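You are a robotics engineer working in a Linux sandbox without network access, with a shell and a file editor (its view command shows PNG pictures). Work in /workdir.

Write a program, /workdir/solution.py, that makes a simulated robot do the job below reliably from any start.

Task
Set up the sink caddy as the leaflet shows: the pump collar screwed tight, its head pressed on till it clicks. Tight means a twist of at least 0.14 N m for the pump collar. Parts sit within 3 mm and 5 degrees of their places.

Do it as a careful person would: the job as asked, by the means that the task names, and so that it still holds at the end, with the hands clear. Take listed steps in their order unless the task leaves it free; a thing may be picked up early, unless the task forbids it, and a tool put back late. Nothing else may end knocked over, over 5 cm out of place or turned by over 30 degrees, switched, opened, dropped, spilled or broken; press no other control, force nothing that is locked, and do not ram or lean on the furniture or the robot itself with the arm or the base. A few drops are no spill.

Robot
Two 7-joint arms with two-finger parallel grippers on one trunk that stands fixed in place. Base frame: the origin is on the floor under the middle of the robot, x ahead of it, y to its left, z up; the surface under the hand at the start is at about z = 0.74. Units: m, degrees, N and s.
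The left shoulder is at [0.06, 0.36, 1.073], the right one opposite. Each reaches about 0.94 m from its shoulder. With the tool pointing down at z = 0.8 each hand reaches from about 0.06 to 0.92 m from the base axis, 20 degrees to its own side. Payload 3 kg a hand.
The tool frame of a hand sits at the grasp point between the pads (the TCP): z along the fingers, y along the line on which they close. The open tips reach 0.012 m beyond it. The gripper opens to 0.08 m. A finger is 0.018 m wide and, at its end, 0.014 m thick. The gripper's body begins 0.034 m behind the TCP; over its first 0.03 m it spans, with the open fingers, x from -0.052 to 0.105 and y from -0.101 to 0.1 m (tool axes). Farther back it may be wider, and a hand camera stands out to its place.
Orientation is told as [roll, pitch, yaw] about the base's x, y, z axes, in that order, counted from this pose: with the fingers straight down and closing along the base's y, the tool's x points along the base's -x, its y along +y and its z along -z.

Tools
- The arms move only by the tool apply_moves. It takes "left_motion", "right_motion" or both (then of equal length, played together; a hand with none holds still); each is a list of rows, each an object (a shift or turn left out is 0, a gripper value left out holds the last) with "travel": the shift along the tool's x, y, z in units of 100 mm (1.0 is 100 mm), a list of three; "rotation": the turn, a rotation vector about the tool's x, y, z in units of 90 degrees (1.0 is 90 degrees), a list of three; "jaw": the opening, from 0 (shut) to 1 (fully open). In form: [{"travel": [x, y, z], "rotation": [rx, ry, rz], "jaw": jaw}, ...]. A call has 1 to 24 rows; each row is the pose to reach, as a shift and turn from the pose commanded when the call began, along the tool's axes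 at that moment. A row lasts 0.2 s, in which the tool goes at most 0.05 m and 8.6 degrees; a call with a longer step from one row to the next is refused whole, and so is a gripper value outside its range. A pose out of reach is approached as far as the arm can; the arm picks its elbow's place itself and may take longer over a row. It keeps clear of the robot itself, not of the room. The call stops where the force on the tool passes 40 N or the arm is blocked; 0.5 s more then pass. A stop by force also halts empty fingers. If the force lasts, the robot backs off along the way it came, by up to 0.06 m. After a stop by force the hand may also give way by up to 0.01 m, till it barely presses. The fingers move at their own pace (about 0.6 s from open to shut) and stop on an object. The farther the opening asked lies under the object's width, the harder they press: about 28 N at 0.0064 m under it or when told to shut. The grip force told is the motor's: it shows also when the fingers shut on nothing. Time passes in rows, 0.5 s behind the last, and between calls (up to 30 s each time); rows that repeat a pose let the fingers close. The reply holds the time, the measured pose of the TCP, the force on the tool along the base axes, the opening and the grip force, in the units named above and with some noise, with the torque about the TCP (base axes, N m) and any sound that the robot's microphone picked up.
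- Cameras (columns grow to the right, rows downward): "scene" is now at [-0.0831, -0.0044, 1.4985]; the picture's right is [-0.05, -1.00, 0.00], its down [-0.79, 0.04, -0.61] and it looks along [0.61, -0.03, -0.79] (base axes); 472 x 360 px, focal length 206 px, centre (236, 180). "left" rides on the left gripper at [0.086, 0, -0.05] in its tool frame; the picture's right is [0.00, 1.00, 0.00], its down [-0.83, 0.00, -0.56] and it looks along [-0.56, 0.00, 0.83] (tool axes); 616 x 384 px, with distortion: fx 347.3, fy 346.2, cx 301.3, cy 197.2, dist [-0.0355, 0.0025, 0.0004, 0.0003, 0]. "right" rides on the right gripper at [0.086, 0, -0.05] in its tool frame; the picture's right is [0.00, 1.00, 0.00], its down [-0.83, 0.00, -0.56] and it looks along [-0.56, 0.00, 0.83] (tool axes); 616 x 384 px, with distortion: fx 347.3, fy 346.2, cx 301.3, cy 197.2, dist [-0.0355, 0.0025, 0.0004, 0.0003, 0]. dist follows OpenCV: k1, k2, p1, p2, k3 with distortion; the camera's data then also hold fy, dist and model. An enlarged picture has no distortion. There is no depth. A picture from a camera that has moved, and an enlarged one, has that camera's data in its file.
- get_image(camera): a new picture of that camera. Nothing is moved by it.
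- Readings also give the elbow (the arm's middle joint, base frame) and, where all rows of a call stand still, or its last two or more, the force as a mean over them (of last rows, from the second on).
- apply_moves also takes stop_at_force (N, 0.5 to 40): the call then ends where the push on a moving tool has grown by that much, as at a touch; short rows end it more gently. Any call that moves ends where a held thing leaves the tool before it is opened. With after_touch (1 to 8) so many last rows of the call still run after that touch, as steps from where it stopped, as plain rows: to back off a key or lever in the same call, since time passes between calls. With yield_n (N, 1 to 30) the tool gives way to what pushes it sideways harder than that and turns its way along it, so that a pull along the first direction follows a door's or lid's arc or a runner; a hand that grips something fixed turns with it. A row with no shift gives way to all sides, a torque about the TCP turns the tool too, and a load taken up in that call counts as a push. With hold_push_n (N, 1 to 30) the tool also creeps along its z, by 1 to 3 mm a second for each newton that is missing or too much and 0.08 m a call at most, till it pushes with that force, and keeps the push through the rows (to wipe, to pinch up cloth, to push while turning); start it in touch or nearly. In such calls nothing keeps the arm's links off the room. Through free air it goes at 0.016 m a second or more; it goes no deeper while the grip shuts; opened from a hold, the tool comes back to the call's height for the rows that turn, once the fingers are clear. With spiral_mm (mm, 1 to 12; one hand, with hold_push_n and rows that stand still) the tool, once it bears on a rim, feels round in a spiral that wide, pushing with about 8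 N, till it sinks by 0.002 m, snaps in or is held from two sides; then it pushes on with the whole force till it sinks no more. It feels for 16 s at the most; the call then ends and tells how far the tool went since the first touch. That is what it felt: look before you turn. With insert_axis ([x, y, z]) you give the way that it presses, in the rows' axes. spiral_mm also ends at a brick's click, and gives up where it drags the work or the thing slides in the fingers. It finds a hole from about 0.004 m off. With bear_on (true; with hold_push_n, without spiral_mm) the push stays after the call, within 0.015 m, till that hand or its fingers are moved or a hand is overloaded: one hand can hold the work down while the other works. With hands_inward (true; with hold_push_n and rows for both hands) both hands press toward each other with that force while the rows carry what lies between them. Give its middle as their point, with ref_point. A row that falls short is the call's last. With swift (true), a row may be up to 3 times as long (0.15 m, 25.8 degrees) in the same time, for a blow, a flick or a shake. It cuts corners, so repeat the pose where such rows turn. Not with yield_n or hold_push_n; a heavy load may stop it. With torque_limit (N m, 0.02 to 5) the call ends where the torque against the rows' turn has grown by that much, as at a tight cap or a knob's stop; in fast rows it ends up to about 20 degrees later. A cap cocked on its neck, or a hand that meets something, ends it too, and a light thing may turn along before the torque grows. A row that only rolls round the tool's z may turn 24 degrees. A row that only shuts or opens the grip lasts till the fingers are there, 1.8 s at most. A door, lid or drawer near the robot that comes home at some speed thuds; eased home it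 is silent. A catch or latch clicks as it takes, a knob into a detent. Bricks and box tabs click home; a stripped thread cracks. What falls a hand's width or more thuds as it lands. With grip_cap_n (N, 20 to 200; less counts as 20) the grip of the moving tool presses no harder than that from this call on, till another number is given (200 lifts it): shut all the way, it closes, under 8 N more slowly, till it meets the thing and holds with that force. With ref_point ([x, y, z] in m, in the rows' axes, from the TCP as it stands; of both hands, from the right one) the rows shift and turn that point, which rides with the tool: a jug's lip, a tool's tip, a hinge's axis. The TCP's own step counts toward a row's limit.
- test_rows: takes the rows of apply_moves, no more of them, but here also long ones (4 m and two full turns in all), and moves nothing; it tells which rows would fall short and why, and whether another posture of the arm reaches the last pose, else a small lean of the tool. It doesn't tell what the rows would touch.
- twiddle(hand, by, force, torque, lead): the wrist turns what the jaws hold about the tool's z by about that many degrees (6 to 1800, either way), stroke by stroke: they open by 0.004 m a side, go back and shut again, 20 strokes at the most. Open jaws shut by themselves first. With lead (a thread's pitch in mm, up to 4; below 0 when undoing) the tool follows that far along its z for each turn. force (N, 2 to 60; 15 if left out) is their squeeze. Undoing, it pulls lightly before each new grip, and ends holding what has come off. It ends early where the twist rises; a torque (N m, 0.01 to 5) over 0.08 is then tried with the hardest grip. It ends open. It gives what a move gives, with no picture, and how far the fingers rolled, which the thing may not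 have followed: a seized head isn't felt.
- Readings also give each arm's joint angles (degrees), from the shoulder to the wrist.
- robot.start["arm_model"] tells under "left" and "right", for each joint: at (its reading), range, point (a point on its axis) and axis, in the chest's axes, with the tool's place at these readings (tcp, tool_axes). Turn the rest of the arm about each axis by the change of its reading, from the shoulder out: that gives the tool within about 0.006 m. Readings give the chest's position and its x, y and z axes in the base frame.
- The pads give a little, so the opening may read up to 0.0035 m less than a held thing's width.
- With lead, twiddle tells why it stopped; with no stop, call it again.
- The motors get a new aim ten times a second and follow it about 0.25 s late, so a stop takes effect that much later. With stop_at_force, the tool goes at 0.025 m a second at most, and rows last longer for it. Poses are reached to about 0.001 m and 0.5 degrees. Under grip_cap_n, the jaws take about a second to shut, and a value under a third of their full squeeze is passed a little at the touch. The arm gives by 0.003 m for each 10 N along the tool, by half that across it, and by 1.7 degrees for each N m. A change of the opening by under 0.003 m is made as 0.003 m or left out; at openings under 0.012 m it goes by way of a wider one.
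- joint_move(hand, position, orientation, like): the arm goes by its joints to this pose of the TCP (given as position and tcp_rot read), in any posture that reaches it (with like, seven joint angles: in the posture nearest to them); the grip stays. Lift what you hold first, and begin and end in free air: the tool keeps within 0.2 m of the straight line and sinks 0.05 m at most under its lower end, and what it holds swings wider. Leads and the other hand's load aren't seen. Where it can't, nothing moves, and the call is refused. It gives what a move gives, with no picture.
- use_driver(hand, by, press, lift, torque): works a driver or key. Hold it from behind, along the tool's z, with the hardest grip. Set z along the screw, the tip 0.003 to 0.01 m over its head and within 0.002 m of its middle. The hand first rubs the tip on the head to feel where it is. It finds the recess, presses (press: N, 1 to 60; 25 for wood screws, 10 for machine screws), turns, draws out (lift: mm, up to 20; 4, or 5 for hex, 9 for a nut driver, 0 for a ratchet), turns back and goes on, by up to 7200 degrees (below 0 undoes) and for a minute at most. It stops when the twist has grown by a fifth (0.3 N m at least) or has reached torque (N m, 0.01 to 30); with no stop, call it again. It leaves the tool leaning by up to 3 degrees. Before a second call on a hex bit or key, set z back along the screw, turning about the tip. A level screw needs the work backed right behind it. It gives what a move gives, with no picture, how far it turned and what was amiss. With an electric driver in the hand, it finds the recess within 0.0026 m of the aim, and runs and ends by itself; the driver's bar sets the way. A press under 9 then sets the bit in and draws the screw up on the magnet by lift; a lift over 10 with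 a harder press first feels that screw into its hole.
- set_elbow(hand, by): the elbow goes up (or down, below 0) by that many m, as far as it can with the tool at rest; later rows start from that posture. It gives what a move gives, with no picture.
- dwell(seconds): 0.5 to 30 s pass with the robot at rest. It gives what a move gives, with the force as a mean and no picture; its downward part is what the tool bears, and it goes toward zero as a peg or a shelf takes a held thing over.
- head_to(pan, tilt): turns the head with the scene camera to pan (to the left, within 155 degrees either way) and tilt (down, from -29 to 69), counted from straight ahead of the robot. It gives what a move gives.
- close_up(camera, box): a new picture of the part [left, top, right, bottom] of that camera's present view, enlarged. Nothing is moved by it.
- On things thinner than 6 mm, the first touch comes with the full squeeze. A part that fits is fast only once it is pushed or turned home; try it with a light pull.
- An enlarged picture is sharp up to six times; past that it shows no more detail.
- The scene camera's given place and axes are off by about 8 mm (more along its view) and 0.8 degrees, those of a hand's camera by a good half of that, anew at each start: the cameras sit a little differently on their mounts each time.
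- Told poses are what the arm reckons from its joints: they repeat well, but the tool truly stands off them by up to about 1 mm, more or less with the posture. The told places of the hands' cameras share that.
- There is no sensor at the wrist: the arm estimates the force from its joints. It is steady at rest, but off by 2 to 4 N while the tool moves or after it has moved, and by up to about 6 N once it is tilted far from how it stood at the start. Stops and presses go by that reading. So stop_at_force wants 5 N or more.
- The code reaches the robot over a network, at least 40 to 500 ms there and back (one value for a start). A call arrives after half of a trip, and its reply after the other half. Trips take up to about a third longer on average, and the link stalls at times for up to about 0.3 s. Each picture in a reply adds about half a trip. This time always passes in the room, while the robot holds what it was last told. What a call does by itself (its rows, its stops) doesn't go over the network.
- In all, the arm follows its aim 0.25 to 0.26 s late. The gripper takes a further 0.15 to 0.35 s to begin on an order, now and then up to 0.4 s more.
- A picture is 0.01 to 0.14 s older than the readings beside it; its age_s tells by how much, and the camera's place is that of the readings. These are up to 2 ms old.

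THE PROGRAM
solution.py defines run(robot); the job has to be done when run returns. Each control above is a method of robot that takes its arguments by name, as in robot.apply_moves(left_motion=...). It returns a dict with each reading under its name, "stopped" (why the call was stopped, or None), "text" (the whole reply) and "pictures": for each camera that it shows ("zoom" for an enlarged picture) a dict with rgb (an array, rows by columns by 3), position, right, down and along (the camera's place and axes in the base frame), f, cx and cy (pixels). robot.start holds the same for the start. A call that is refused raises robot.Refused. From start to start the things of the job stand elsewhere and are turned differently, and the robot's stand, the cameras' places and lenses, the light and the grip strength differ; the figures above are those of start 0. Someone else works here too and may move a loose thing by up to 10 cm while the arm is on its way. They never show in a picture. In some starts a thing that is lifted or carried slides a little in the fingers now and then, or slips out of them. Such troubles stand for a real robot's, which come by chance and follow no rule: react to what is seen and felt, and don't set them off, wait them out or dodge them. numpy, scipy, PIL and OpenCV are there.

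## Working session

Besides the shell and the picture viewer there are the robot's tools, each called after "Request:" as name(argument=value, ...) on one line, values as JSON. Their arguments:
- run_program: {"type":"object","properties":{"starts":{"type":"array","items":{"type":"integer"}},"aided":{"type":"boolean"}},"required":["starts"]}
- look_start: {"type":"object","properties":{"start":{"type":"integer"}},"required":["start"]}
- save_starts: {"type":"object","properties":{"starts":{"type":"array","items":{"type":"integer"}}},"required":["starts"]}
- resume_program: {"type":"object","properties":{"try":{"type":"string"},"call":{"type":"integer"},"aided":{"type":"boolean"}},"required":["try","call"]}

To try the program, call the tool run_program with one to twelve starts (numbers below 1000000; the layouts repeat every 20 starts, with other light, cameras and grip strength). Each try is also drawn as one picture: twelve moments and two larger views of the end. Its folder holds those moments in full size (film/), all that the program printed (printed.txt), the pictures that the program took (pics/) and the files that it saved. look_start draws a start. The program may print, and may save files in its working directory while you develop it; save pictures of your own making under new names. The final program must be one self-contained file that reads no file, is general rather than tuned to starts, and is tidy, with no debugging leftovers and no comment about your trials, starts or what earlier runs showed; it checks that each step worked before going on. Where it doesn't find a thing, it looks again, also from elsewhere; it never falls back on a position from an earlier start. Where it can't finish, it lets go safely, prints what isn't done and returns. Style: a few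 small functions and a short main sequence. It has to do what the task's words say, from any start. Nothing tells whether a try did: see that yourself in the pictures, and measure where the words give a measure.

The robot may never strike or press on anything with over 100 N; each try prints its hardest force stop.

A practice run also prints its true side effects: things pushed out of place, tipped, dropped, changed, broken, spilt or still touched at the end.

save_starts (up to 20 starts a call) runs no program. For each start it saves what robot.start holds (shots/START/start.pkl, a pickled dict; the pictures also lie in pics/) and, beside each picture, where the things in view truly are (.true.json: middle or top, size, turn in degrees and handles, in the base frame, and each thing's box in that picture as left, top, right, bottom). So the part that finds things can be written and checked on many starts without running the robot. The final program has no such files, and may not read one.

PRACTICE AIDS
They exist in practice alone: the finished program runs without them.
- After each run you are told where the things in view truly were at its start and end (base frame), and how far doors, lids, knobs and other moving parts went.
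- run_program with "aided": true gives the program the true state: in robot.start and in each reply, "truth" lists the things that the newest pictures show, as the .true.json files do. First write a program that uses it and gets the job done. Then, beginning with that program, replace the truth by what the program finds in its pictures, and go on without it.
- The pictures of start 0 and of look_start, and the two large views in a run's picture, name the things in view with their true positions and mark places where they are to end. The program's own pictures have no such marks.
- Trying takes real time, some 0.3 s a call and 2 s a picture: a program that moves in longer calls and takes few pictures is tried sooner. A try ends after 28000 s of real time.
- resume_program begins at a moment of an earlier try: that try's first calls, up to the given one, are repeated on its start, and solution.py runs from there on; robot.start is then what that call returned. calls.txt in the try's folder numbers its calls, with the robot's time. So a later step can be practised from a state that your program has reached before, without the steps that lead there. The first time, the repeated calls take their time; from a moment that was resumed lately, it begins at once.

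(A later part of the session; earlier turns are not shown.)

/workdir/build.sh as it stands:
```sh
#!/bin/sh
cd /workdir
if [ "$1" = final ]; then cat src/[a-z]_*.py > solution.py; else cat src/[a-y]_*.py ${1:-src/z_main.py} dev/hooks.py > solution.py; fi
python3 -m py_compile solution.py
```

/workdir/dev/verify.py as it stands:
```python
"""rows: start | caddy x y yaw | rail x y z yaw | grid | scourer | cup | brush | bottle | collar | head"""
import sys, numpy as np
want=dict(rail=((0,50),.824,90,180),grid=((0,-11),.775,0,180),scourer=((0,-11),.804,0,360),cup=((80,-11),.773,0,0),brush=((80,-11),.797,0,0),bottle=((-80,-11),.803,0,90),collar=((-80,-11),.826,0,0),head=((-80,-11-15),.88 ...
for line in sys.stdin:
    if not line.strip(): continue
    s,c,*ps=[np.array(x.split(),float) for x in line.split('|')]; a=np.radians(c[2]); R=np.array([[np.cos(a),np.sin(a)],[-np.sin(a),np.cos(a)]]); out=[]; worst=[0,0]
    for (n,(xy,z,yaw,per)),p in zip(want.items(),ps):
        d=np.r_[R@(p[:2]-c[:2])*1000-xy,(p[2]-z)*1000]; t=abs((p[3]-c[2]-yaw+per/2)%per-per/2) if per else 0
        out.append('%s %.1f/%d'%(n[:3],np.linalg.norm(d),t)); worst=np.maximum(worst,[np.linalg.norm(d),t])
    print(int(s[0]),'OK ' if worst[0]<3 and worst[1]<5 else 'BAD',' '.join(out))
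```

```bash
cd /workdir; cp bak/solution_final12.py solution.py; grep -vE "^ *[0-9.]+ #[0-9]+ +(off|joint)|fit caddy|fit collar" runs/037_start26/log.txt | cut -c1-150 | head -150
```

```text
 762.5 #0 PLAN head right w 25 tilt 3/0 set down [0.431, -0.3232] 50s
 795.2 #1     apply r 1 jaw  p [0.3001, -0.5, 1.1496] F [-0.4, 1.6, -2.1] w 0.038 0.0  
 801.8 #6   fit head 1-1 0.57 d [-0.6, -0.6, -0.0] [-0.1, 0.1, 0.4] at [0.6657, 0.099, 0.7502] lean 177.0
 803.8 #7     apply r 2   p [0.6557, 0.1049, 0.8058] F [-1.3, 0.8, -2.3] w 0.038 0.1  
 806.5 #8     apply r 2  {'stop_at_force': 8} p [0.6537, 0.1034, 0.7557] F [-0.6, 0.0, -1.0] w 0.038 0.1  
 808.0 #9     apply r 1 jaw  p [0.6536, 0.1038, 0.7564] F [-0.6, 0.1, 0.2] w 0.023 29.3  
 811.5 #11     apply r 5   p [0.6534, 0.1031, 0.8303] F [1.0, -0.2, -3.0] w 0.023 29.3  
 812.8 #14   fit head 2-3 0.85 d [0.9, -0.1, 1.0] [-0.1, -0.6, 0.1] at [0.6664, 0.0987, 0.8255] lean 177.3
 824.8 #22   fit head 4-5 0.77 d [-0.0, 0.1, -0.1] [-0.1, -0.1, 0.0] at [0.4313, -0.309, 0.7959] lean 179.4
 827.5 #23     apply r 5  {'stop_at_force': 6} p [0.4309, -0.3242, 0.7942] F [0.4, 0.7, -2.5] w 0.023 29.0  
 829.9 #24     apply r 8  {'stop_at_force': 6} p [0.4306, -0.3241, 0.762] F [0.9, -1.2, -2.2] w 0.023 29.3  
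 831.9 #25     apply r 7  {'stop_at_force': 6} p [0.4308, -0.3242, 0.7561] F [0.1, 0.2, -2.2] w 0.023 28.8  the force on the tool changed by as much a
 831.9 #25 short head 0.0
 833.3 #26     apply r 1 jaw  p [0.4308, -0.3242, 0.7561] F [0.1, 0.2, -2.1] w 0.038 0.0  
 835.1 #27     apply r 5   p [0.431, -0.3234, 0.826] F [1.2, 0.6, -3.1] w 0.038 0.1  
 835.1 #27 SURE head
 846.9 #35   fit head 6-9 0.46 d [0.6, -0.5, -0.8] [-1.7, 1.6, -0.5] at [0.4316, -0.3105, 0.7503] lean 177.9
 846.9 #35   fit head 6-9 0.40 d [0.7, 0.5, -0.1] [-1.1, 3.0, -1.7] at [0.4323, -0.3116, 0.7522] lean 171.7
 846.9 #35   fit head 6-9 0.47 d [0.0, -0.0, -0.4] [0.1, 0.4, -0.1] at [0.4317, -0.3105, 0.7499] lean 177.7
 846.9 #35   fit head 6-9 0.48 d [-0.2, -0.1, -0.5] [0.1, -1.8, 0.7] at [0.4311, -0.3111, 0.7498] lean 174.9
 846.9 #35   find head 0.48 [0.4311, -0.3111, 0.7498] lean 175
 846.9 #35   fit head 6-9 0.47 d [0.0, 0.4, -0.4] [0.5, 1.1, -0.7] at [0.4311, -0.311, 0.7503] lean 167.7
 856.5 #36 TIP left 50.0884 30.0 105.0 [-0.9659, 0.0, -0.2588]
 862.0 #37     apply l 1 jaw  p [0.2999, 0.3799, 1.1799] F [-1.5, 1.3, 1.0] w 0.038 0.2  
 871.1 #43   fit head 11-11 0.68 d [0.1, 0.0, -0.0] [-0.2, 0.4, 0.3] at [0.4312, -0.3111, 0.7498] lean 175.3
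 873.1 #44     apply l 2   p [0.3861, -0.3234, 0.7972] F [-2.0, -0.8, -1.1] w 0.038 0.1  
 875.9 #45     apply l 2  {'stop_at_force': 8} p [0.4242, -0.3238, 0.7646] F [-2.3, -0.5, -1.8] w 0.038 0.1  
 877.3 #46     apply l 1 jaw  p [0.4238, -0.324, 0.7649] F [-1.9, -0.6, -1.9] w 0.0219 29.0  
 880.8 #48     apply l 5   p [0.4246, -0.3236, 0.8396] F [-1.2, -0.1, -2.4] w 0.0219 29.3  
 882.0 #51   fit head 12-13 0.81 d [-0.8, 0.1, -0.2] [0.1, 0.1, 0.3] at [0.4309, -0.3109, 0.8243] lean 175.5
 888.3 #56   fit head 14-15 0.74 d [0.0, -0.0, -0.3] [-1.3, -0.3, -0.0] at [0.4184, -0.3241, 0.7994] lean 103.8
 888.3 #56   fit head 14-15 0.75 d [-0.1, 0.9, 0.3] [-0.2, 1.0, 0.1] at [0.4183, -0.3302, 0.7995] lean 99.5
 892.2 #57     apply l 5  {'stop_at_force': 6} p [0.4314, -0.3099, 0.8013] F [-1.6, -0.4, 0.1] w 0.0219 28.6  
 894.5 #58     apply l 8  {'stop_at_force': 6} p [0.4312, -0.3097, 0.7698] F [-1.8, -0.4, 0.7] w 0.0219 29.1  
 896.8 #59     apply l 7  {'stop_at_force': 6} p [0.4315, -0.3093, 0.7642] F [-1.5, 0.1, 0.9] w 0.0219 29.1  the force on the tool changed by as much 
 896.8 #59 short head 0.2
 898.1 #60     apply l 1 jaw  p [0.4315, -0.3093, 0.7642] F [-1.2, -0.1, 0.9] w 0.038 0.0  
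 899.9 #61     apply l 5   p [0.4308, -0.2755, 0.8249] F [-1.1, -1.2, 0.1] w 0.038 0.1  
 899.9 #61 SURE head
 915.4 #71   fit head 16-19 0.27 d [0.2, -0.5, -0.6] [1.8, -1.8, -0.2] at [0.4187, -0.3236, 0.7537] lean 106.8
 915.4 #71   fit head 16-19 0.42 d [-0.6, 0.1, -1.4] [-0.5, 1.5, 1.7] at [0.4121, -0.3195, 0.7485] lean 92.4
 915.4 #71   fit head 16-19 0.26 d [0.3, 0.1, -0.1] [-0.6, 1.2, -0.2] at [0.4147, -0.3214, 0.7525] lean 168.6
 915.4 #71   fit head 16-19 0.29 d [0.2, -0.5, -0.5] [0.8, -1.4, 0.8] at [0.4189, -0.3241, 0.7533] lean 107.5
 915.4 #71   fit head 16-19 0.41 d [0.1, -0.3, -0.7] [-1.5, -1.2, 0.7] at [0.4119, -0.3192, 0.7487] lean 96.4
 915.4 #71   find head 0.42 [0.4121, -0.3195, 0.7485] lean 92
 915.4 #71   fit head 16-19 0.45 d [0.2, -0.5, -0.7] [-0.5, 0.7, 0.2] at [0.4125, -0.3201, 0.7474] lean 86.8
 915.4 #71   fit head 16-19 0.46 d [-0.7, 0.0, -0.4] [-0.9, 1.3, -0.2] at [0.4118, -0.3208, 0.7522] lean 137.0
 929.9 #79   fit head 20-23 0.50 d [-1.0, 1.1, -0.6] [1.2, -0.4, -1.6] at [0.4112, -0.3183, 0.7479] lean 93.5
 929.9 #79   fit head 20-23 0.49 d [-0.7, -0.1, -1.0] [-2.4, -3.8, -0.3] at [0.4121, -0.3183, 0.7497] lean 87.4
 929.9 #79   fit head 20-23 0.35 d [0.6, -0.0, -0.1] [-1.6, 1.0, -1.1] at [0.4129, -0.3223, 0.7532] lean 168.9
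 929.9 #79   fit head 20-23 0.50 d [-0.1, 0.1, -0.3] [0.0, -0.1, -0.1] at [0.4111, -0.3182, 0.7476] lean 93.5
 929.9 #79   fit head 20-23 0.50 d [-0.7, 0.4, -0.6] [1.9, -0.2, -1.2] at [0.412, -0.3185, 0.748] lean 89.6
 929.9 #79   find head 0.50 [0.412, -0.3185, 0.748] lean 90
 929.9 #79   fit head 20-23 0.41 d [-0.5, -0.0, 0.3] [0.3, 0.2, -0.5] at [0.4115, -0.3212, 0.7554] lean 159.2
 929.9 #79   fit head 20-23 0.45 d [-0.9, 0.4, -0.8] [-1.8, -2.3, -0.1] at [0.411, -0.318, 0.7488] lean 94.7
 940.8 #80 LIES [-0.9896, 0.1437, 0.0068]
 940.8 #80 PLAN head left w 7 tilt 8/90 hand over [0.52, 0.05] 43s
 972.2 #81     apply l 1 jaw  p [0.3, 0.3792, 1.1799] F [-1.0, -0.3, 2.0] w 0.02 0.1  
 979.5 #86   fit head 25-25 0.59 d [0.4, 0.5, 0.0] [-0.5, -0.1, 1.1] at [0.4124, -0.318, 0.748] lean 89.1
 981.5 #87     apply l 2   p [0.3928, -0.3246, 0.8057] F [-1.5, 0.3, 2.6] w 0.02 0.1  
 984.3 #88     apply l 2  {'stop_at_force': 8} p [0.4005, -0.3241, 0.7561] F [-2.1, -1.0, 0.7] w 0.02 0.1  
 986.4 #89     apply l 1 jaw  p [0.4002, -0.3242, 0.7566] F [-0.2, -0.7, 3.1] w 0.0053 29.0  
 989.9 #91     apply l 5   p [0.4489, -0.3042, 0.8084] F [-0.5, 0.0, 0.7] w 0.0053 28.9  
 991.2 #94   fit head 26-27 0.49 d [0.6, 0.1, 0.8] [-0.1, 0.2, 0.2] at [0.462, -0.2976, 0.8008] lean 89.4
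 991.2 #94   fit head 26-27 0.18 d [0.7, 0.2, 0.4] [0.3, -0.9, 0.2] at [0.4593, -0.2979, 0.7867] lean 89.7
 991.2 #94   fit head 26-27 0.06 d [0.2, 0.0, 0.7] [-0.0, 0.6, -0.0] at [0.4331, -0.3007, 0.7889] lean 89.6
1015.0 #110   fit head 28-33 0.51 d [1.0, 1.8, -0.4] [1.7, -0.2, 1.3] at [0.5145, 0.0627, 1.0004] lean 2.4
1015.0 #110   fit head 28-33 0.51 d [0.2, 0.1, -0.5] [1.8, -0.1, -2.4] at [0.5144, 0.0629, 1.0004] lean 2.4
1031.1 #111     apply r 1 jaw  p [0.6318, -0.013, 1.1] F [-0.1, 1.0, -4.5] w 0.038 0.2  
1034.7 #115   fit head 35-35 0.63 d [-0.3, 0.2, 0.0] [0.3, 0.1, 0.1] at [0.5142, 0.0628, 1.0004] lean 2.7
1036.7 #116     apply r 2   p [0.5246, 0.0349, 1.0503] F [0.8, -0.6, -3.0] w 0.038 0.1  
1039.5 #117     apply r 2  {'stop_at_force': 8} p [0.5217, 0.0499, 1.0026] F [0.2, 1.5, -1.2] w 0.038 0.0  
1040.8 #118     apply r 1 jaw  p [0.5216, 0.0499, 1.0027] F [0.0, 1.5, -0.7] w 0.0248 29.2  
1044.0 #120     apply l 1 jaw  p [0.5155, 0.0764, 1.0062] F [2.3, 2.6, 0.3] w 0.0202 0.0  
1045.7 #121     apply l 5   p [0.5764, 0.1111, 1.0064] F [0.8, 2.2, 0.8] w 0.0202 0.1  
1046.8 #122     apply r 2   p [0.5213, 0.05, 1.023] F [0.1, 0.6, -3.0] w 0.0246 29.0  
1048.1 #125   fit head 36-37 0.69 d [-0.2, 0.7, 1.6] [0.2, 0.2, -0.0] at [0.5135, 0.0635, 1.0221] lean 2.8
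1048.1 #125   fit head 36-37 0.29 d [-0.0, -0.0, -0.1] [-0.0, 0.0, -0.0] at [0.5141, 0.0619, 1.0081] lean 31.4
1048.1 #125   fit head 36-37 0.38 d [-0.2, 0.3, 0.0] [0.3, 0.4, -0.2] at [0.517, 0.0514, 1.0128] lean 22.6
1057.3 #128 STEP done 537
1057.3 #128 PLAN head right w 25 tilt 18/15 insert  19s
1085.8 #136   fit head 38-41 0.55 d [0.3, -0.3, -0.4] [-0.7, -0.9, 0.2] at [0.5609, -0.0525, 0.9361] lean 0.9
1085.8 #136   fit head 38-41 0.66 d [1.0, -0.5, -0.3] [-1.1, -1.8, 0.1] at [0.5627, -0.0534, 0.9351] lean 6.0
1093.2 #137     apply r 2  {'stop_at_force': 10} p [0.5751, -0.0572, 0.8974] F [-0.2, -0.2, -2.7] w 0.0246 29.1  
1108.2 #150   fit head 42-47 0.67 d [0.9, -0.7, -0.4] [-1.8, -2.4, 1.2] at [0.5616, -0.053, 0.8954] lean 3.1
1108.2 #150   fit head 42-47 0.67 d [-0.4, 0.1, -1.1] [-2.2, -3.0, 1.2] at [0.5617, -0.053, 0.8954] lean 3.1
1118.6 #152     apply r 2  {'stop_at_force': 6} p [0.5742, -0.0568, 0.8956] F [1.1, 0.6, -3.4] w 0.0246 29.3  
1120.8 #153     apply r 7  {'stop_at_force': 6} p [0.5744, -0.0568, 0.8896] F [1.2, 0.7, -4.9] w 0.0246 29.2  the force on the tool changed by as much
1120.8 #153 short head 0.4
1122.8 #154     apply r 6  {'hold_push_n': 12} p [0.5751, -0.0566, 0.8872] F [-2.5, 1.6, 11.3] w 0.0246 28.5  
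1126.2 #160   fit head 48-51 0.69 d [0.0, 0.1, 0.1] [-0.1, -0.5, -0.7] at [0.5617, -0.0518, 0.8859] lean 0.8
1126.2 #160   fit head 48-51 0.69 d [0.1, 0.0, -0.4] [-0.5, -1.0, -0.6] at [0.5617, -0.0518, 0.8859] lean 0.8
1126.2 #160 home head True [-0.1, 0.3, -2.1] [0.7, 0.3, -0.6]
1134.2 #161     apply r 1 jaw  p [0.5753, -0.0565, 0.8871] F [0.7, 1.5, -2.6] w 0.0375 0.1  
1136.0 #162     apply r 5   p [0.5921, -0.0704, 0.9466] F [0.1, 0.6, -1.8] w 0.0375 0.1  
1150.1 #174   fit head 52-57 0.60 d [0.2, 0.0, -0.2] [1.2, 0.9, -0.3] at [0.5619, -0.0518, 0.8856] lean 1.3
1150.1 #174   fit head 52-57 0.60 d [0.5, -0.0, -2.3] [1.2, 0.2, -0.9] at [0.5619, -0.0518, 0.8856] lean 1.2
1150.1 #174 HOME head True [-0.1, 0.5, -2.3] [-0.6, 1.1, -0.9]
1164.8 #178 STEP done 715
1166.2 #179     apply r 1 jaw  p [0.2998, -0.5002, 1.1499] F [1.1, 0.8, -1.9] w 0.0 23.0  
1172.2 #184   fit head 59-59 0.68 d [-0.2, 0.3, 0.0] [0.4, 0.1, -1.5] at [0.5617, -0.0515, 0.8857] lean 1.6
1175.0 #185     apply r 2   p [0.5739, -0.0569, 0.9628] F [0.3, -0.7, -2.3] w 0.0 23.3  
1177.8 #186     apply r 2  {'stop_at_force': 8} p [0.5742, -0.0571, 0.9125] F [-0.6, 0.3, -1.7] w 0.0 22.7  
1182.6 #187     apply r 24  {'stop_at_force': 28} p [0.5744, -0.0564, 0.9046] F [-0.4, -0.7, 0.6] w 0.0 22.5  the force on the tool changed by as much
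1183.8 #188     apply r 2   p [0.5738, -0.0566, 0.9116] F [0.1, -0.9, -2.7] w 0.0 22.1  
1185.5 #189     apply r 5   p [0.574, -0.0571, 0.9777] F [0.4, -0.1, -2.3] w 0.0 23.0  
1199.5 #201   fit head 60-65 0.60 d [-0.3, 0.6, -2.9] [3.6, -1.3, -0.3] at [0.5616, -0.0513, 0.8827] lean 4.9
1199.5 #201   fit head 60-65 0.62 d [0.1, 0.1, 0.1] [-1.3, -0.2, -0.4] at [0.5615, -0.0518, 0.8816] lean 1.3
1199.5 #201 HOME head True [-0.1, 0.1, 0.1] [0.6, -1.2, -0.4]
1213.5 #204 STEP done 768
1213.5 #204 END ['bottle', 'collar', 'head'] {'head', 'collar'} cpu 198 MB 257
```

```bash
cd /workdir; pgrep -af "t10[0-9].py"; diff -r src bak/src13 && echo "src = tested src13"; ./build.sh final; cp solution.py bak/solution_final13.py; diff bak/solution_final12.py solution.py; grep -nE "open\(|pickle|note\(\"|truth|_E\b" solution.py; python3 - <<'E'
import ast,re
s=open('/workdir/solution.py').read(); t=ast.parse(s)
names=[n.name for n in ast.walk(t) if isinstance(n,(ast.FunctionDef,ast.ClassDef))]+[x.id for n in t.body if isinstance(n,ast.Assign) for x in ast.walk(n.targets[0]) if isinstance(x,ast.Name)]
print('unused:',[n for n in names if len(re.findall(r'\b'+n+r'\b',s))<2],'lines',s.count('\n'))
E
```

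```text
src = tested src13
301c301
<     "hand": Shape(PALM.pieces + [box((-10, -19, -22), (10, 19, 12)), box((-11, -30, -36), (11, 30, -8))]),
---
>     "hand": Shape(PALM.pieces + [box((-10, -26, -22), (10, 26, 12)), box((-11, -37, -36), (11, 37, -8))]),
1181c1181,1183
<     + [((0, -28, 17), X, 7.6, 4), ((0, -15, 16), Y, 54.7, 3)],
---
>     + [((0, 0, 1), Y, 25, 0.5), ((0, 0, 11), Z, 22, 2), ((0, -15, 16), Y, 54.7, 5)]
>     + [hold for y in (-25, -32) for hold in (((0, y, 15.5), X, 7.6, 4), ((0, y, 16.6), Z, 7.3, 4))]
>     + [((0, -28, 14), X, 7.6, 4.5)] + [((x, -25, 16.6), Z, 7.3, 4.5) for x in (-1.5, 1.5)],
1189a1192,1196
> 
> # For passing a fallen part from hand to hand: how far from its axis the first hand holds it, and at which poses.
> HeldUp = namedtuple("HeldUp", "aside poses")
> HELD_UP = {"rail": HeldUp(0.07, every(pose([(0.45, -0.05, 0.84), (0.55, 0.05, 0.86), (0.45, 0.15, 0.92)]), ROUND[:12:2])),
>            "head": HeldUp(0.022, every(pose([(0.54, 0, 0.91), (0.52, 0.05, 0.99)]), ROUND[::2], turned(X, np.array((-90, 0, 90)))))}
1232a1240,1243
> def picked(grasps, which):
>     return Grasps(*[column[which] for column in grasps])
> 
> 
1234,1235c1245,1246
<     """Those of the grasps at which only the pads meet the part."""
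<     distance = SHAPES[name].distance
---
>     """Those of the grasps at which both pads, and only they, meet the part."""
>     distance, pad = SHAPES[name].distance, grid_points((-0.007, 0.0075, 0.001), (-0.006, 0.0105, 0.001), [0]).reshape(-1, 3)[:, [0, 2, 1]]
1237,1238c1248,1250
<         keep = hand_room(distance, grasps.tools @ pose(-back * Z), grasps.widths + spare) > need
<         grasps = Grasps(*[column[keep] for column in grasps])
---
>         grasps = picked(grasps, hand_room(distance, grasps.tools @ pose(-back * Z), grasps.widths + spare) > need)
>     for side in (-Y, Y):
>         grasps = picked(grasps, (distance(carry(grasps.tools @ pose(np.outer(grasps.widths / 2, side)), pad)) < 5e-4).mean(1) > 0.07)
1291c1303
<     return Grasps(*[column[np.argsort(-room)[:60]] for column in odd])
---
>     return picked(odd, np.argsort(-room)[:60])
1411a1424
>     two_handed = final and (name == "rail" or name == "head" and direct and lean(first.T) > 45)
1414,1417c1427,1430
<         cost, stop = cheapest_chain(holds, final, direct or name == "rail")
<         if name == "rail" and final and cost > 7:
<             return plan_hand_over(world, first, grasps) or plan_transfer(world, name, first, grasps, direct, [first.T[:3, 3]])
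<         if cost < 4.5 + first.costs.min() * (not depth) or name == "rail" and final:
---
>         cost, stop = cheapest_chain(holds, final, direct or two_handed)
>         if two_handed and cost > 7:
>             return plan_hand_over(world, name, first, grasps) or plan_transfer(world, name, first, grasps, direct, [first.T[:3, 3]])
>         if two_handed or cost < 4.5 + first.costs.min() * (not depth):
1443,1451c1456,1465
< def plan_hand_over(world, first, grasps):
<     """Hold the fallen rail upright by a leg, so that the other hand can take it by its bar."""
<     options, by_leg, last = [], np.abs(grasps.tools[:, 0, 1]) > 0.7, last_holds(world, grasps)
<     for T in every(pose([(0.45, -0.05, TABLE_Z + 0.1), (0.55, 0.05, TABLE_Z + 0.12), (0.45, 0.15, TABLE_Z + 0.18)]), ROUND[:12:2]):
<         if world.distance(carry(T, SHAPES["rail"].surface(0.008)), ("rail",)).min() > 0.04:
<             held_up = Holds(world, "rail", T, 0 * Z, grasps)
<             costs = np.where(by_leg, first.costs + held_up.costs, np.inf) + (held_up.costs + last.costs).min(1)[::-1, None]
<             for side, k in enumerate(costs.argmin(1)):
<                 options.append((costs[side, k], Job("hand over", "rail", world.arms[side], grasps.widths[k], first[side, k], held_up[side, k])))
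---
> def plan_hand_over(world, name, first, grasps):
>     """Hold the fallen rail up by a leg, or the head by its spout, so that the other hand can take it in the usual way."""
>     aside = np.flatnonzero((norm(grasps.tools[:, :2, 3], axis=1) > HELD_UP[name].aside) & np.isfinite(first.costs.min(0)))
>     options, (final, last) = [], last_holds(world, name)
>     for T in HELD_UP[name].poses if len(aside) else ():
>         if world.distance(carry(T, SHAPES[name].surface(0.008)), (name,)).min() > 0.04:
>             giving, taking = Holds(world, name, T, 0 * Z, picked(grasps, aside)), Holds(world, name, T, 0 * Z, final)
>             costs = first.costs[:, aside] + giving.costs + (taking.costs + last.costs).min(1)[::-1, None]
>             options += [(costs[side, k], Job("hand over", name, world.arms[side], grasps.widths[aside[k]], first[side, aside[k]], giving[side, k]))
>                         for side, k in enumerate(costs.argmin(1))]
1455c1469
<             options[k] = cost + plan_take_over(world, world.other(job.arm), job.put.T, last)[0], job
---
>             options[k] = cost + plan_take_over(world, name, world.other(job.arm), job.put.T, final, last)[0], job
1459,1461c1473,1476
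< def last_holds(world, grasps):
<     """The holds of the rail at its place, for each arm once the other has made room."""
<     left, right = world.arms
---
> def last_holds(world, name):
>     """The grasps that best suit the part's place and their holds there, for each arm once the other has made room."""
>     (left, right), grasps = world.arms, grasps_of(name)
>     place = place_of(world, name), (PARTS[name].depth / 1000 + 0.015) * Z
1463c1478,1479
<         return Holds(world, "rail", place_of(world, "rail"), 0.035 * Z, grasps)
---
>         grasps = picked(grasps, np.unique(Holds(world, name, *place, grasps).costs.argsort()[:, :60]))
>         return grasps, Holds(world, name, *place, grasps)
1466,1470c1482,1485
< def plan_take_over(world, taker, T, last):
<     """The cost and the job of taking the rail, which the other hand holds at T, in a way that suits the last holds."""
<     side, grasps = world.arms.index(taker), grasps_of("rail")
<     here = Holds(world, "rail", T, 0.02 * Z, grasps)
<     costs = here.costs[side] + last.costs[side, :len(grasps.tools)]
---
> def plan_take_over(world, name, taker, T, grasps, last):
>     """The cost and the job of taking the part, which the other hand holds at T, in a way that suits the last holds."""
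>     side, here = world.arms.index(taker), Holds(world, name, T, 0.02 * Z, grasps)
>     costs = here.costs[side] + last.costs[side]
1472c1487
<     return costs.min(), Job("insert", "rail", taker, grasps.widths[k[1]], here[k], last[k])
---
>     return costs.min(), Job("insert", name, taker, grasps.widths[k[1]], here[k], last[k])
1866,1867c1881,1882
<     """Hold the rail up, and take it with the other hand."""
<     giver, taker = job.arm, world.other(job.arm)
---
>     """Hold the part up, and take it with the other hand."""
>     name, giver, taker = job.name, job.arm, world.other(job.arm)
1870,1873c1885,1888
<     weigh_up(world, giver, look(world, giver, points) + side_views(world, taker, "rail", points, [points], 2))
<     last = last_holds(world, grasps_of("rail"))
<     with world.minding({"rail": giver.held, "hand": giver.pose}):
<         cost, second = plan_take_over(world, taker, giver.held, last)
---
>     weigh_up(world, giver, look(world, giver, points) + side_views(world, taker, name, points, [points], 2))
>     last = last_holds(world, name)
>     with world.minding({name: giver.held, "hand": giver.pose}):
>         cost, second = plan_take_over(world, name, taker, giver.held, *last)
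1875c1890
<             raise Trouble("the other hand cannot take the rail")
---
>             raise Trouble(f"the other hand cannot take the {name}")
1641:    world.note("caddy", guess.T)
unused: ['__getitem__'] lines 2164
```

Request:
run_program(starts=[88,89,90,91,92,93])

```text
start 88: the program ran to its end; ended at 2158 s after 1201 calls; force stops 0; side effects: none; picture: runs/038_start88/film.png
truly, at the start (base frame, m): sink caddy middle [0.52, -0.232, 0.757], turned -81.0 degrees; cloth rail middle [0.555, 0.23, 0.822], turned 0.0 degrees; drip grid middle [0.364, 0.359, 0.768], turned -106.0 degrees; pink scourer middle [0.455, 0.245, 0.797], turned -90.0 degrees; brush cup middle [0.473, 0.379, 0.759], turned -82.0 degrees; palm brush middle [0.613, 0.277, 0.778], turned -107.0 degrees; amber bottle middle [0.512, 0.038, 0.801], turned -126.0 degrees; pump collar middle [0.631, 0.061, 0.755], turned -36.0 degrees; pump head middle [0.621, -0.063, 0.751], turned 72.0 degrees; caddy parts board middle [0.485, 0.15, 0.789], turned -90.0 degrees; caddy leaflet middle [0.795, -0.094, 0.873], turned -87.0 degrees
truly, at the end (base frame, m): sink caddy middle [0.52, -0.232, 0.757], turned -81.0 degrees; cloth rail middle [0.569, -0.224, 0.824], turned 9.0 degrees; drip grid middle [0.51, -0.235, 0.775], turned 99.0 degrees; pink scourer middle [0.508, -0.233, 0.804], turned -81.0 degrees; brush cup middle [0.521, -0.313, 0.773], turned 101.0 degrees; palm brush middle [0.521, -0.314, 0.797], turned 58.0 degrees; amber bottle middle [0.497, -0.154, 0.803], turned -171.0 degrees; pump collar middle [0.497, -0.154, 0.826], turned -92.0 degrees; pump head middle [0.482, -0.156, 0.881], turned -82.0 degrees
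the collar is not where it was
the rail would not go in
the rail would not go in

start 89: the program ran to its end; ended at 1642 s after 876 calls; force stops 0; side effects: none; picture: runs/038_start89/film.png
truly, at the start (base frame, m): sink caddy middle [0.681, -0.11, 0.757], turned -93.0 degrees; cloth rail middle [0.755, 0.33, 0.822], turned 0.0 degrees; drip grid middle [0.596, 0.472, 0.767], turned 119.0 degrees; pink scourer middle [0.655, 0.345, 0.797], turned -90.0 degrees; brush cup middle [0.582, 0.193, 0.767], turned 47.0 degrees; palm brush middle [0.722, 0.118, 0.79], turned 76.0 degrees; amber bottle middle [0.845, 0.363, 0.789], turned -173.0 degrees; pump collar middle [0.816, 0.041, 0.756], turned 71.0 degrees; pump head middle [0.804, 0.153, 0.751], turned -121.0 degrees; caddy parts board middle [0.685, 0.25, 0.789], turned -90.0 degrees
truly, at the end (base frame, m): sink caddy middle [0.681, -0.11, 0.757], turned -93.0 degrees; cloth rail middle [0.731, -0.113, 0.824], turned -3.0 degrees; drip grid middle [0.669, -0.109, 0.775], turned 86.0 degrees; pink scourer middle [0.671, -0.109, 0.804], turned -93.0 degrees; brush cup middle [0.665, -0.189, 0.773], turned 13.0 degrees; palm brush middle [0.667, -0.189, 0.797], turned 92.0 degrees; amber bottle middle [0.675, -0.03, 0.803], turned -93.0 degrees; pump collar middle [0.675, -0.03, 0.826], turned 6.0 degrees; pump head middle [0.66, -0.029, 0.881], turned -94.0 degrees
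the collar is not where it was

start 90: the program ran to its end; ended at 1955 s after 947 calls; force stops 0; side effects: none; picture: runs/038_start90/film.png
truly, at the start (base frame, m): sink caddy middle [0.564, -0.109, 0.757], turned -92.0 degrees; cloth rail middle [0.605, 0.33, 0.822], turned 0.0 degrees; drip grid middle [0.393, 0.281, 0.761], turned -74.0 degrees; pink scourer middle [0.505, 0.345, 0.797], turned -90.0 degrees; brush cup middle [0.517, 0.413, 0.771], turned -138.0 degrees; palm brush middle [0.45, -0.005, 0.778], turned 5.0 degrees; amber bottle middle [0.69, 0.037, 0.766], turned -31.0 degrees; pump collar middle [0.657, 0.2, 0.756], turned 71.0 degrees; pump head middle [0.427, 0.094, 0.751], turned -161.0 degrees; caddy parts board middle [0.535, 0.25, 0.789], turned -90.0 degrees
truly, at the end (base frame, m): sink caddy middle [0.564, -0.109, 0.757], turned -92.0 degrees; cloth rail middle [0.614, -0.11, 0.824], turned -2.0 degrees; drip grid middle [0.553, -0.109, 0.775], turned -91.0 degrees; pink scourer middle [0.554, -0.107, 0.804], turned -91.0 degrees; brush cup middle [0.551, -0.187, 0.773], turned -15.0 degrees; palm brush middle [0.551, -0.188, 0.797], turned 47.0 degrees; amber bottle middle [0.555, -0.029, 0.803], turned 179.0 degrees; pump collar middle [0.555, -0.029, 0.826], turned -18.0 degrees; pump head middle [0.541, -0.028, 0.881], turned -91.0 degrees
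the grid is not where it was

start 91: the program ran to its end; ended at 1439 s after 824 calls; force stops 0; side effects: none; picture: runs/038_start91/film.png
truly, at the start (base frame, m): sink caddy middle [0.564, -0.226, 0.757], turned -95.0 degrees; cloth rail middle [0.605, 0.23, 0.822], turned 0.0 degrees; drip grid middle [0.528, 0.325, 0.773], turned -131.0 degrees; pink scourer middle [0.505, 0.245, 0.797], turned -90.0 degrees; brush cup middle [0.413, 0.209, 0.759], turned -74.0 degrees; palm brush middle [0.664, 0.274, 0.778], turned -38.0 degrees; amber bottle middle [0.406, 0.082, 0.789], turned -8.0 degrees; pump collar middle [0.405, 0.282, 0.754], turned -109.0 degrees; pump head middle [0.442, -0.091, 0.751], turned 140.0 degrees; caddy parts board middle [0.535, 0.15, 0.789], turned -90.0 degrees; caddy leaflet middle [0.84, -0.103, 0.873], turned -99.0 degrees
truly, at the end (base frame, m): sink caddy middle [0.564, -0.226, 0.757], turned -95.0 degrees; cloth rail middle [0.614, -0.23, 0.824], turned -5.0 degrees; drip grid middle [0.553, -0.225, 0.775], turned 85.0 degrees; pink scourer middle [0.553, -0.225, 0.804], turned -95.0 degrees; brush cup middle [0.546, -0.304, 0.773], turned -44.0 degrees; palm brush middle [0.547, -0.306, 0.797], turned 122.0 degrees; amber bottle middle [0.561, -0.146, 0.803], turned -5.0 degrees; pump collar middle [0.561, -0.146, 0.826], turned 117.0 degrees; pump head middle [0.546, -0.144, 0.882], turned -97.0 degrees

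start 92: the program ran to its end; ended at 1595 s after 874 calls; force stops 0; side effects: none; picture: runs/038_start92/film.png
truly, at the start (base frame, m): sink caddy middle [0.582, -0.224, 0.757], turned -95.0 degrees; cloth rail middle [0.655, 0.23, 0.822], turned 0.0 degrees; drip grid middle [0.529, 0.088, 0.773], turned 178.0 degrees; pink scourer middle [0.555, 0.245, 0.797], turned -90.0 degrees; brush cup middle [0.451, 0.067, 0.759], turned 118.0 degrees; palm brush middle [0.544, 0.393, 0.778], turned 89.0 degrees; amber bottle middle [0.725, 0.243, 0.789], turned 18.0 degrees; pump collar middle [0.515, 0.29, 0.767], turned -105.0 degrees; pump head middle [0.69, 0.077, 0.751], turned -124.0 degrees; caddy parts board middle [0.585, 0.15, 0.789], turned -90.0 degrees
truly, at the end (base frame, m): sink caddy middle [0.582, -0.224, 0.757], turned -95.0 degrees; cloth rail middle [0.631, -0.228, 0.824], turned -5.0 degrees; drip grid middle [0.572, -0.223, 0.775], turned -95.0 degrees; pink scourer middle [0.571, -0.222, 0.804], turned -95.0 degrees; brush cup middle [0.564, -0.302, 0.773], turned 157.0 degrees; palm brush middle [0.565, -0.303, 0.797], turned -147.0 degrees; amber bottle middle [0.578, -0.143, 0.803], turned 175.0 degrees; pump collar middle [0.578, -0.143, 0.826], turned 13.0 degrees; pump head middle [0.564, -0.142, 0.882], turned -94.0 degrees
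the head is not where it was

start 93: the program ran to its end; ended at 2055 s after 915 calls; force stops 0; side effects: none; picture: runs/038_start93/film.png
truly, at the start (base frame, m): sink caddy middle [0.633, -0.174, 0.757], turned -89.0 degrees; cloth rail middle [0.655, 0.28, 0.822], turned 0.0 degrees; drip grid middle [0.574, 0.168, 0.773], turned -86.0 degrees; pink scourer middle [0.555, 0.295, 0.797], turned -90.0 degrees; brush cup middle [0.588, 0.446, 0.759], turned 64.0 degrees; palm brush middle [0.452, 0.093, 0.778], turned 170.0 degrees; amber bottle middle [0.399, 0.199, 0.765], turned 74.0 degrees; pump collar middle [0.479, -0.085, 0.756], turned -11.0 degrees; pump head middle [0.468, 0.269, 0.751], turned -23.0 degrees; caddy parts board middle [0.585, 0.2, 0.789], turned -90.0 degrees; caddy leaflet middle [0.889, -0.008, 0.873], turned -94.0 degrees
truly, at the end (base frame, m): sink caddy middle [0.633, -0.174, 0.757], turned -89.0 degrees; cloth rail middle [0.683, -0.173, 0.824], turned 1.0 degrees; drip grid middle [0.621, -0.174, 0.775], turned 91.0 degrees; pink scourer middle [0.622, -0.173, 0.804], turned -89.0 degrees; brush cup middle [0.622, -0.255, 0.773], turned 152.0 degrees; palm brush middle [0.623, -0.254, 0.797], turned 154.0 degrees; amber bottle middle [0.622, -0.094, 0.803], turned 1.0 degrees; pump collar middle [0.622, -0.094, 0.826], turned -30.0 degrees; pump head middle [0.607, -0.094, 0.881], turned -90.0 degrees
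the cup slipped out of the fingers
```

```bash
cd /workdir; cmp solution.py bak/solution_final13.py && cmp solution.py runs/038_start93/solution.py && echo "solution.py = the build just run"; grep -c "not done" runs/038_*/printed.txt; python3 dev/verify.py <<'E'
88|0.52 -0.232 -81|0.569 -0.224 0.824 9|0.51 -0.235 0.775 99|0.508 -0.233 0.804 -81|0.521 -0.313 0.773 101|0.521 -0.314 0.797 58|0.497 -0.154 0.803 -171|0.497 -0.154 0.826 -92|0.482 -0.156 0.881 -82
89|0.681 -0.11 -93|0.731 -0.113 0.824 -3|0.669 -0.109 0.775 86|0.671 -0.109 0.804 -93|0.665 -0.189 0.773 13|0.667 -0.189 0.797 92|0.675 -0.03 0.803 -93|0.675 -0.03 0.826 6|0.66 -0.029 0.881 -94
90|0.564 -0.109 -92|0.614 -0.11 0.824 -2|0.553 -0.109 0.775 -91|0.554 -0.107 0.804 -91|0.551 -0.187 0.773 -15|0.551 -0.188 0.797 47|0.555 -0.029 0.803 179|0.555 -0.029 0.826 -18|0.541 -0.028 0.881 -91
91|0.564 -0.226 -95|0.614 -0.23 0.824 -5|0.553 -0.225 0.775 85|0.553 -0.225 0.804 -95|0.546 -0.304 0.773 -44|0.547 -0.306 0.797 122|0.561 -0.146 0.803 -5|0.561 -0.146 0.826 117|0.546 -0.144 0.882 -97
92|0.582 -0.224 -95|0.631 -0.228 0.824 -5|0.572 -0.223 0.775 -95|0.571 -0.222 0.804 -95|0.564 -0.302 0.773 157|0.565 -0.303 0.797 -147|0.578 -0.143 0.803 175|0.578 -0.143 0.826 13|0.564 -0.142 0.882 -94
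93|0.633 -0.174 -89|0.683 -0.173 0.824 1|0.621 -0.174 0.775 91|0.622 -0.173 0.804 -89|0.622 -0.255 0.773 152|0.623 -0.254 0.797 154|0.622 -0.094 0.803 1|0.622 -0.094 0.826 -30|0.607 -0.094 0.881 -90
E
python3 - <<'E'
import cv2,numpy as np
ims=[cv2.imread(f'/workdir/runs/038_start{s}/film.png')[400:600,960:1280] for s in range(88,94)]
ims=[cv2.resize(i[40:170,40:240],None,fx=2.6,fy=2.6,interpolation=cv2.INTER_CUBIC) for i in ims]
cv2.imwrite('/workdir/m.png',np.vstack([np.hstack(ims[:3]),np.hstack(ims[3:])]))
E
```

```text
solution.py = the build just run
runs/038_start88/printed.txt:0
runs/038_start89/printed.txt:0
runs/038_start90/printed.txt:0
runs/038_start91/printed.txt:0
runs/038_start92/printed.txt:0
runs/038_start93/printed.txt:0
88 OK  rai 0.4/0 gri 1.5/0 sco 1.3/0 cup 0.7/0 bru 1.4/0 bot 0.8/0 col 0.8/0 hea 1.2/1
89 OK  rai 0.4/0 gri 1.1/1 sco 1.1/0 cup 0.9/0 bru 1.2/0 bot 0.9/0 col 0.9/0 hea 1.0/1
90 OK  rai 0.7/0 gri 0.4/1 sco 1.9/1 cup 1.8/0 bru 1.0/0 bot 0.9/1 col 0.9/0 hea 0.6/1
91 OK  rai 0.4/0 gri 0.1/0 sco 0.1/0 cup 0.7/0 bru 1.6/0 bot 1.2/0 col 1.2/0 hea 1.1/2
92 OK  rai 0.9/0 gri 1.0/0 sco 1.0/0 cup 0.7/0 bru 1.0/0 bot 0.3/0 col 0.3/0 hea 1.1/1
93 OK  rai 0.1/0 gri 1.0/0 sco 1.2/0 cup 1.6/0 bru 0.4/0 bot 1.4/0 col 1.4/0 hea 1.6/1
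```

View /workdir/m.png

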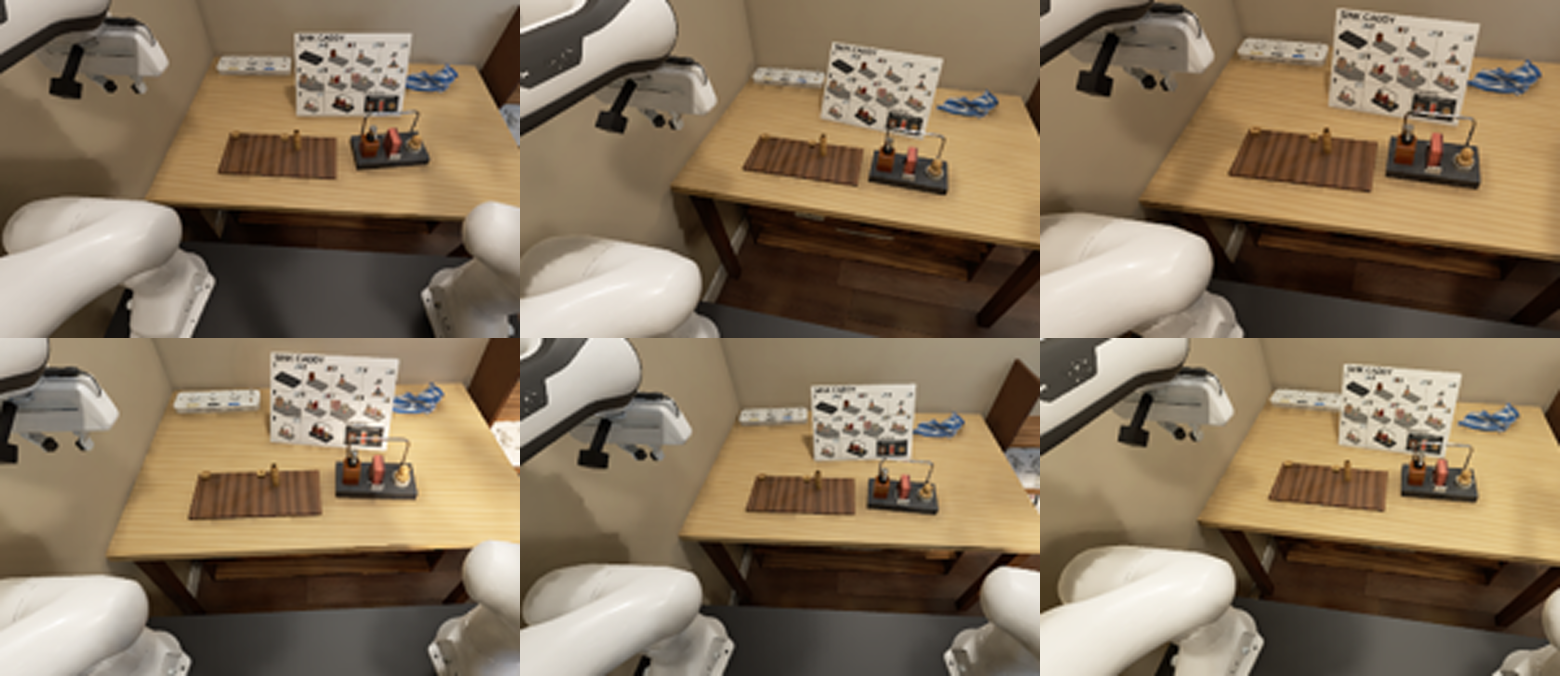

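```bash
cd /workdir && cmp solution.py bak/solution_final13.py && echo "identical to the final build" && python3 -c "import ast;t=ast.parse(open('solution.py').read());print('parses; run defined:',any(isinstance(n,ast.FunctionDef) and n.name=='run' for n in t.body))" && wc -l solution.py && grep -nE "truth|pickle|np\.load|imread|imwrite|[^_a-zA-Z.]open\(" solution.py || echo "no file reads/writes or practice aids found"
```

```text
identical to the final build
parses; run defined: True
2164 solution.py
no file reads/writes or practice aids found
```

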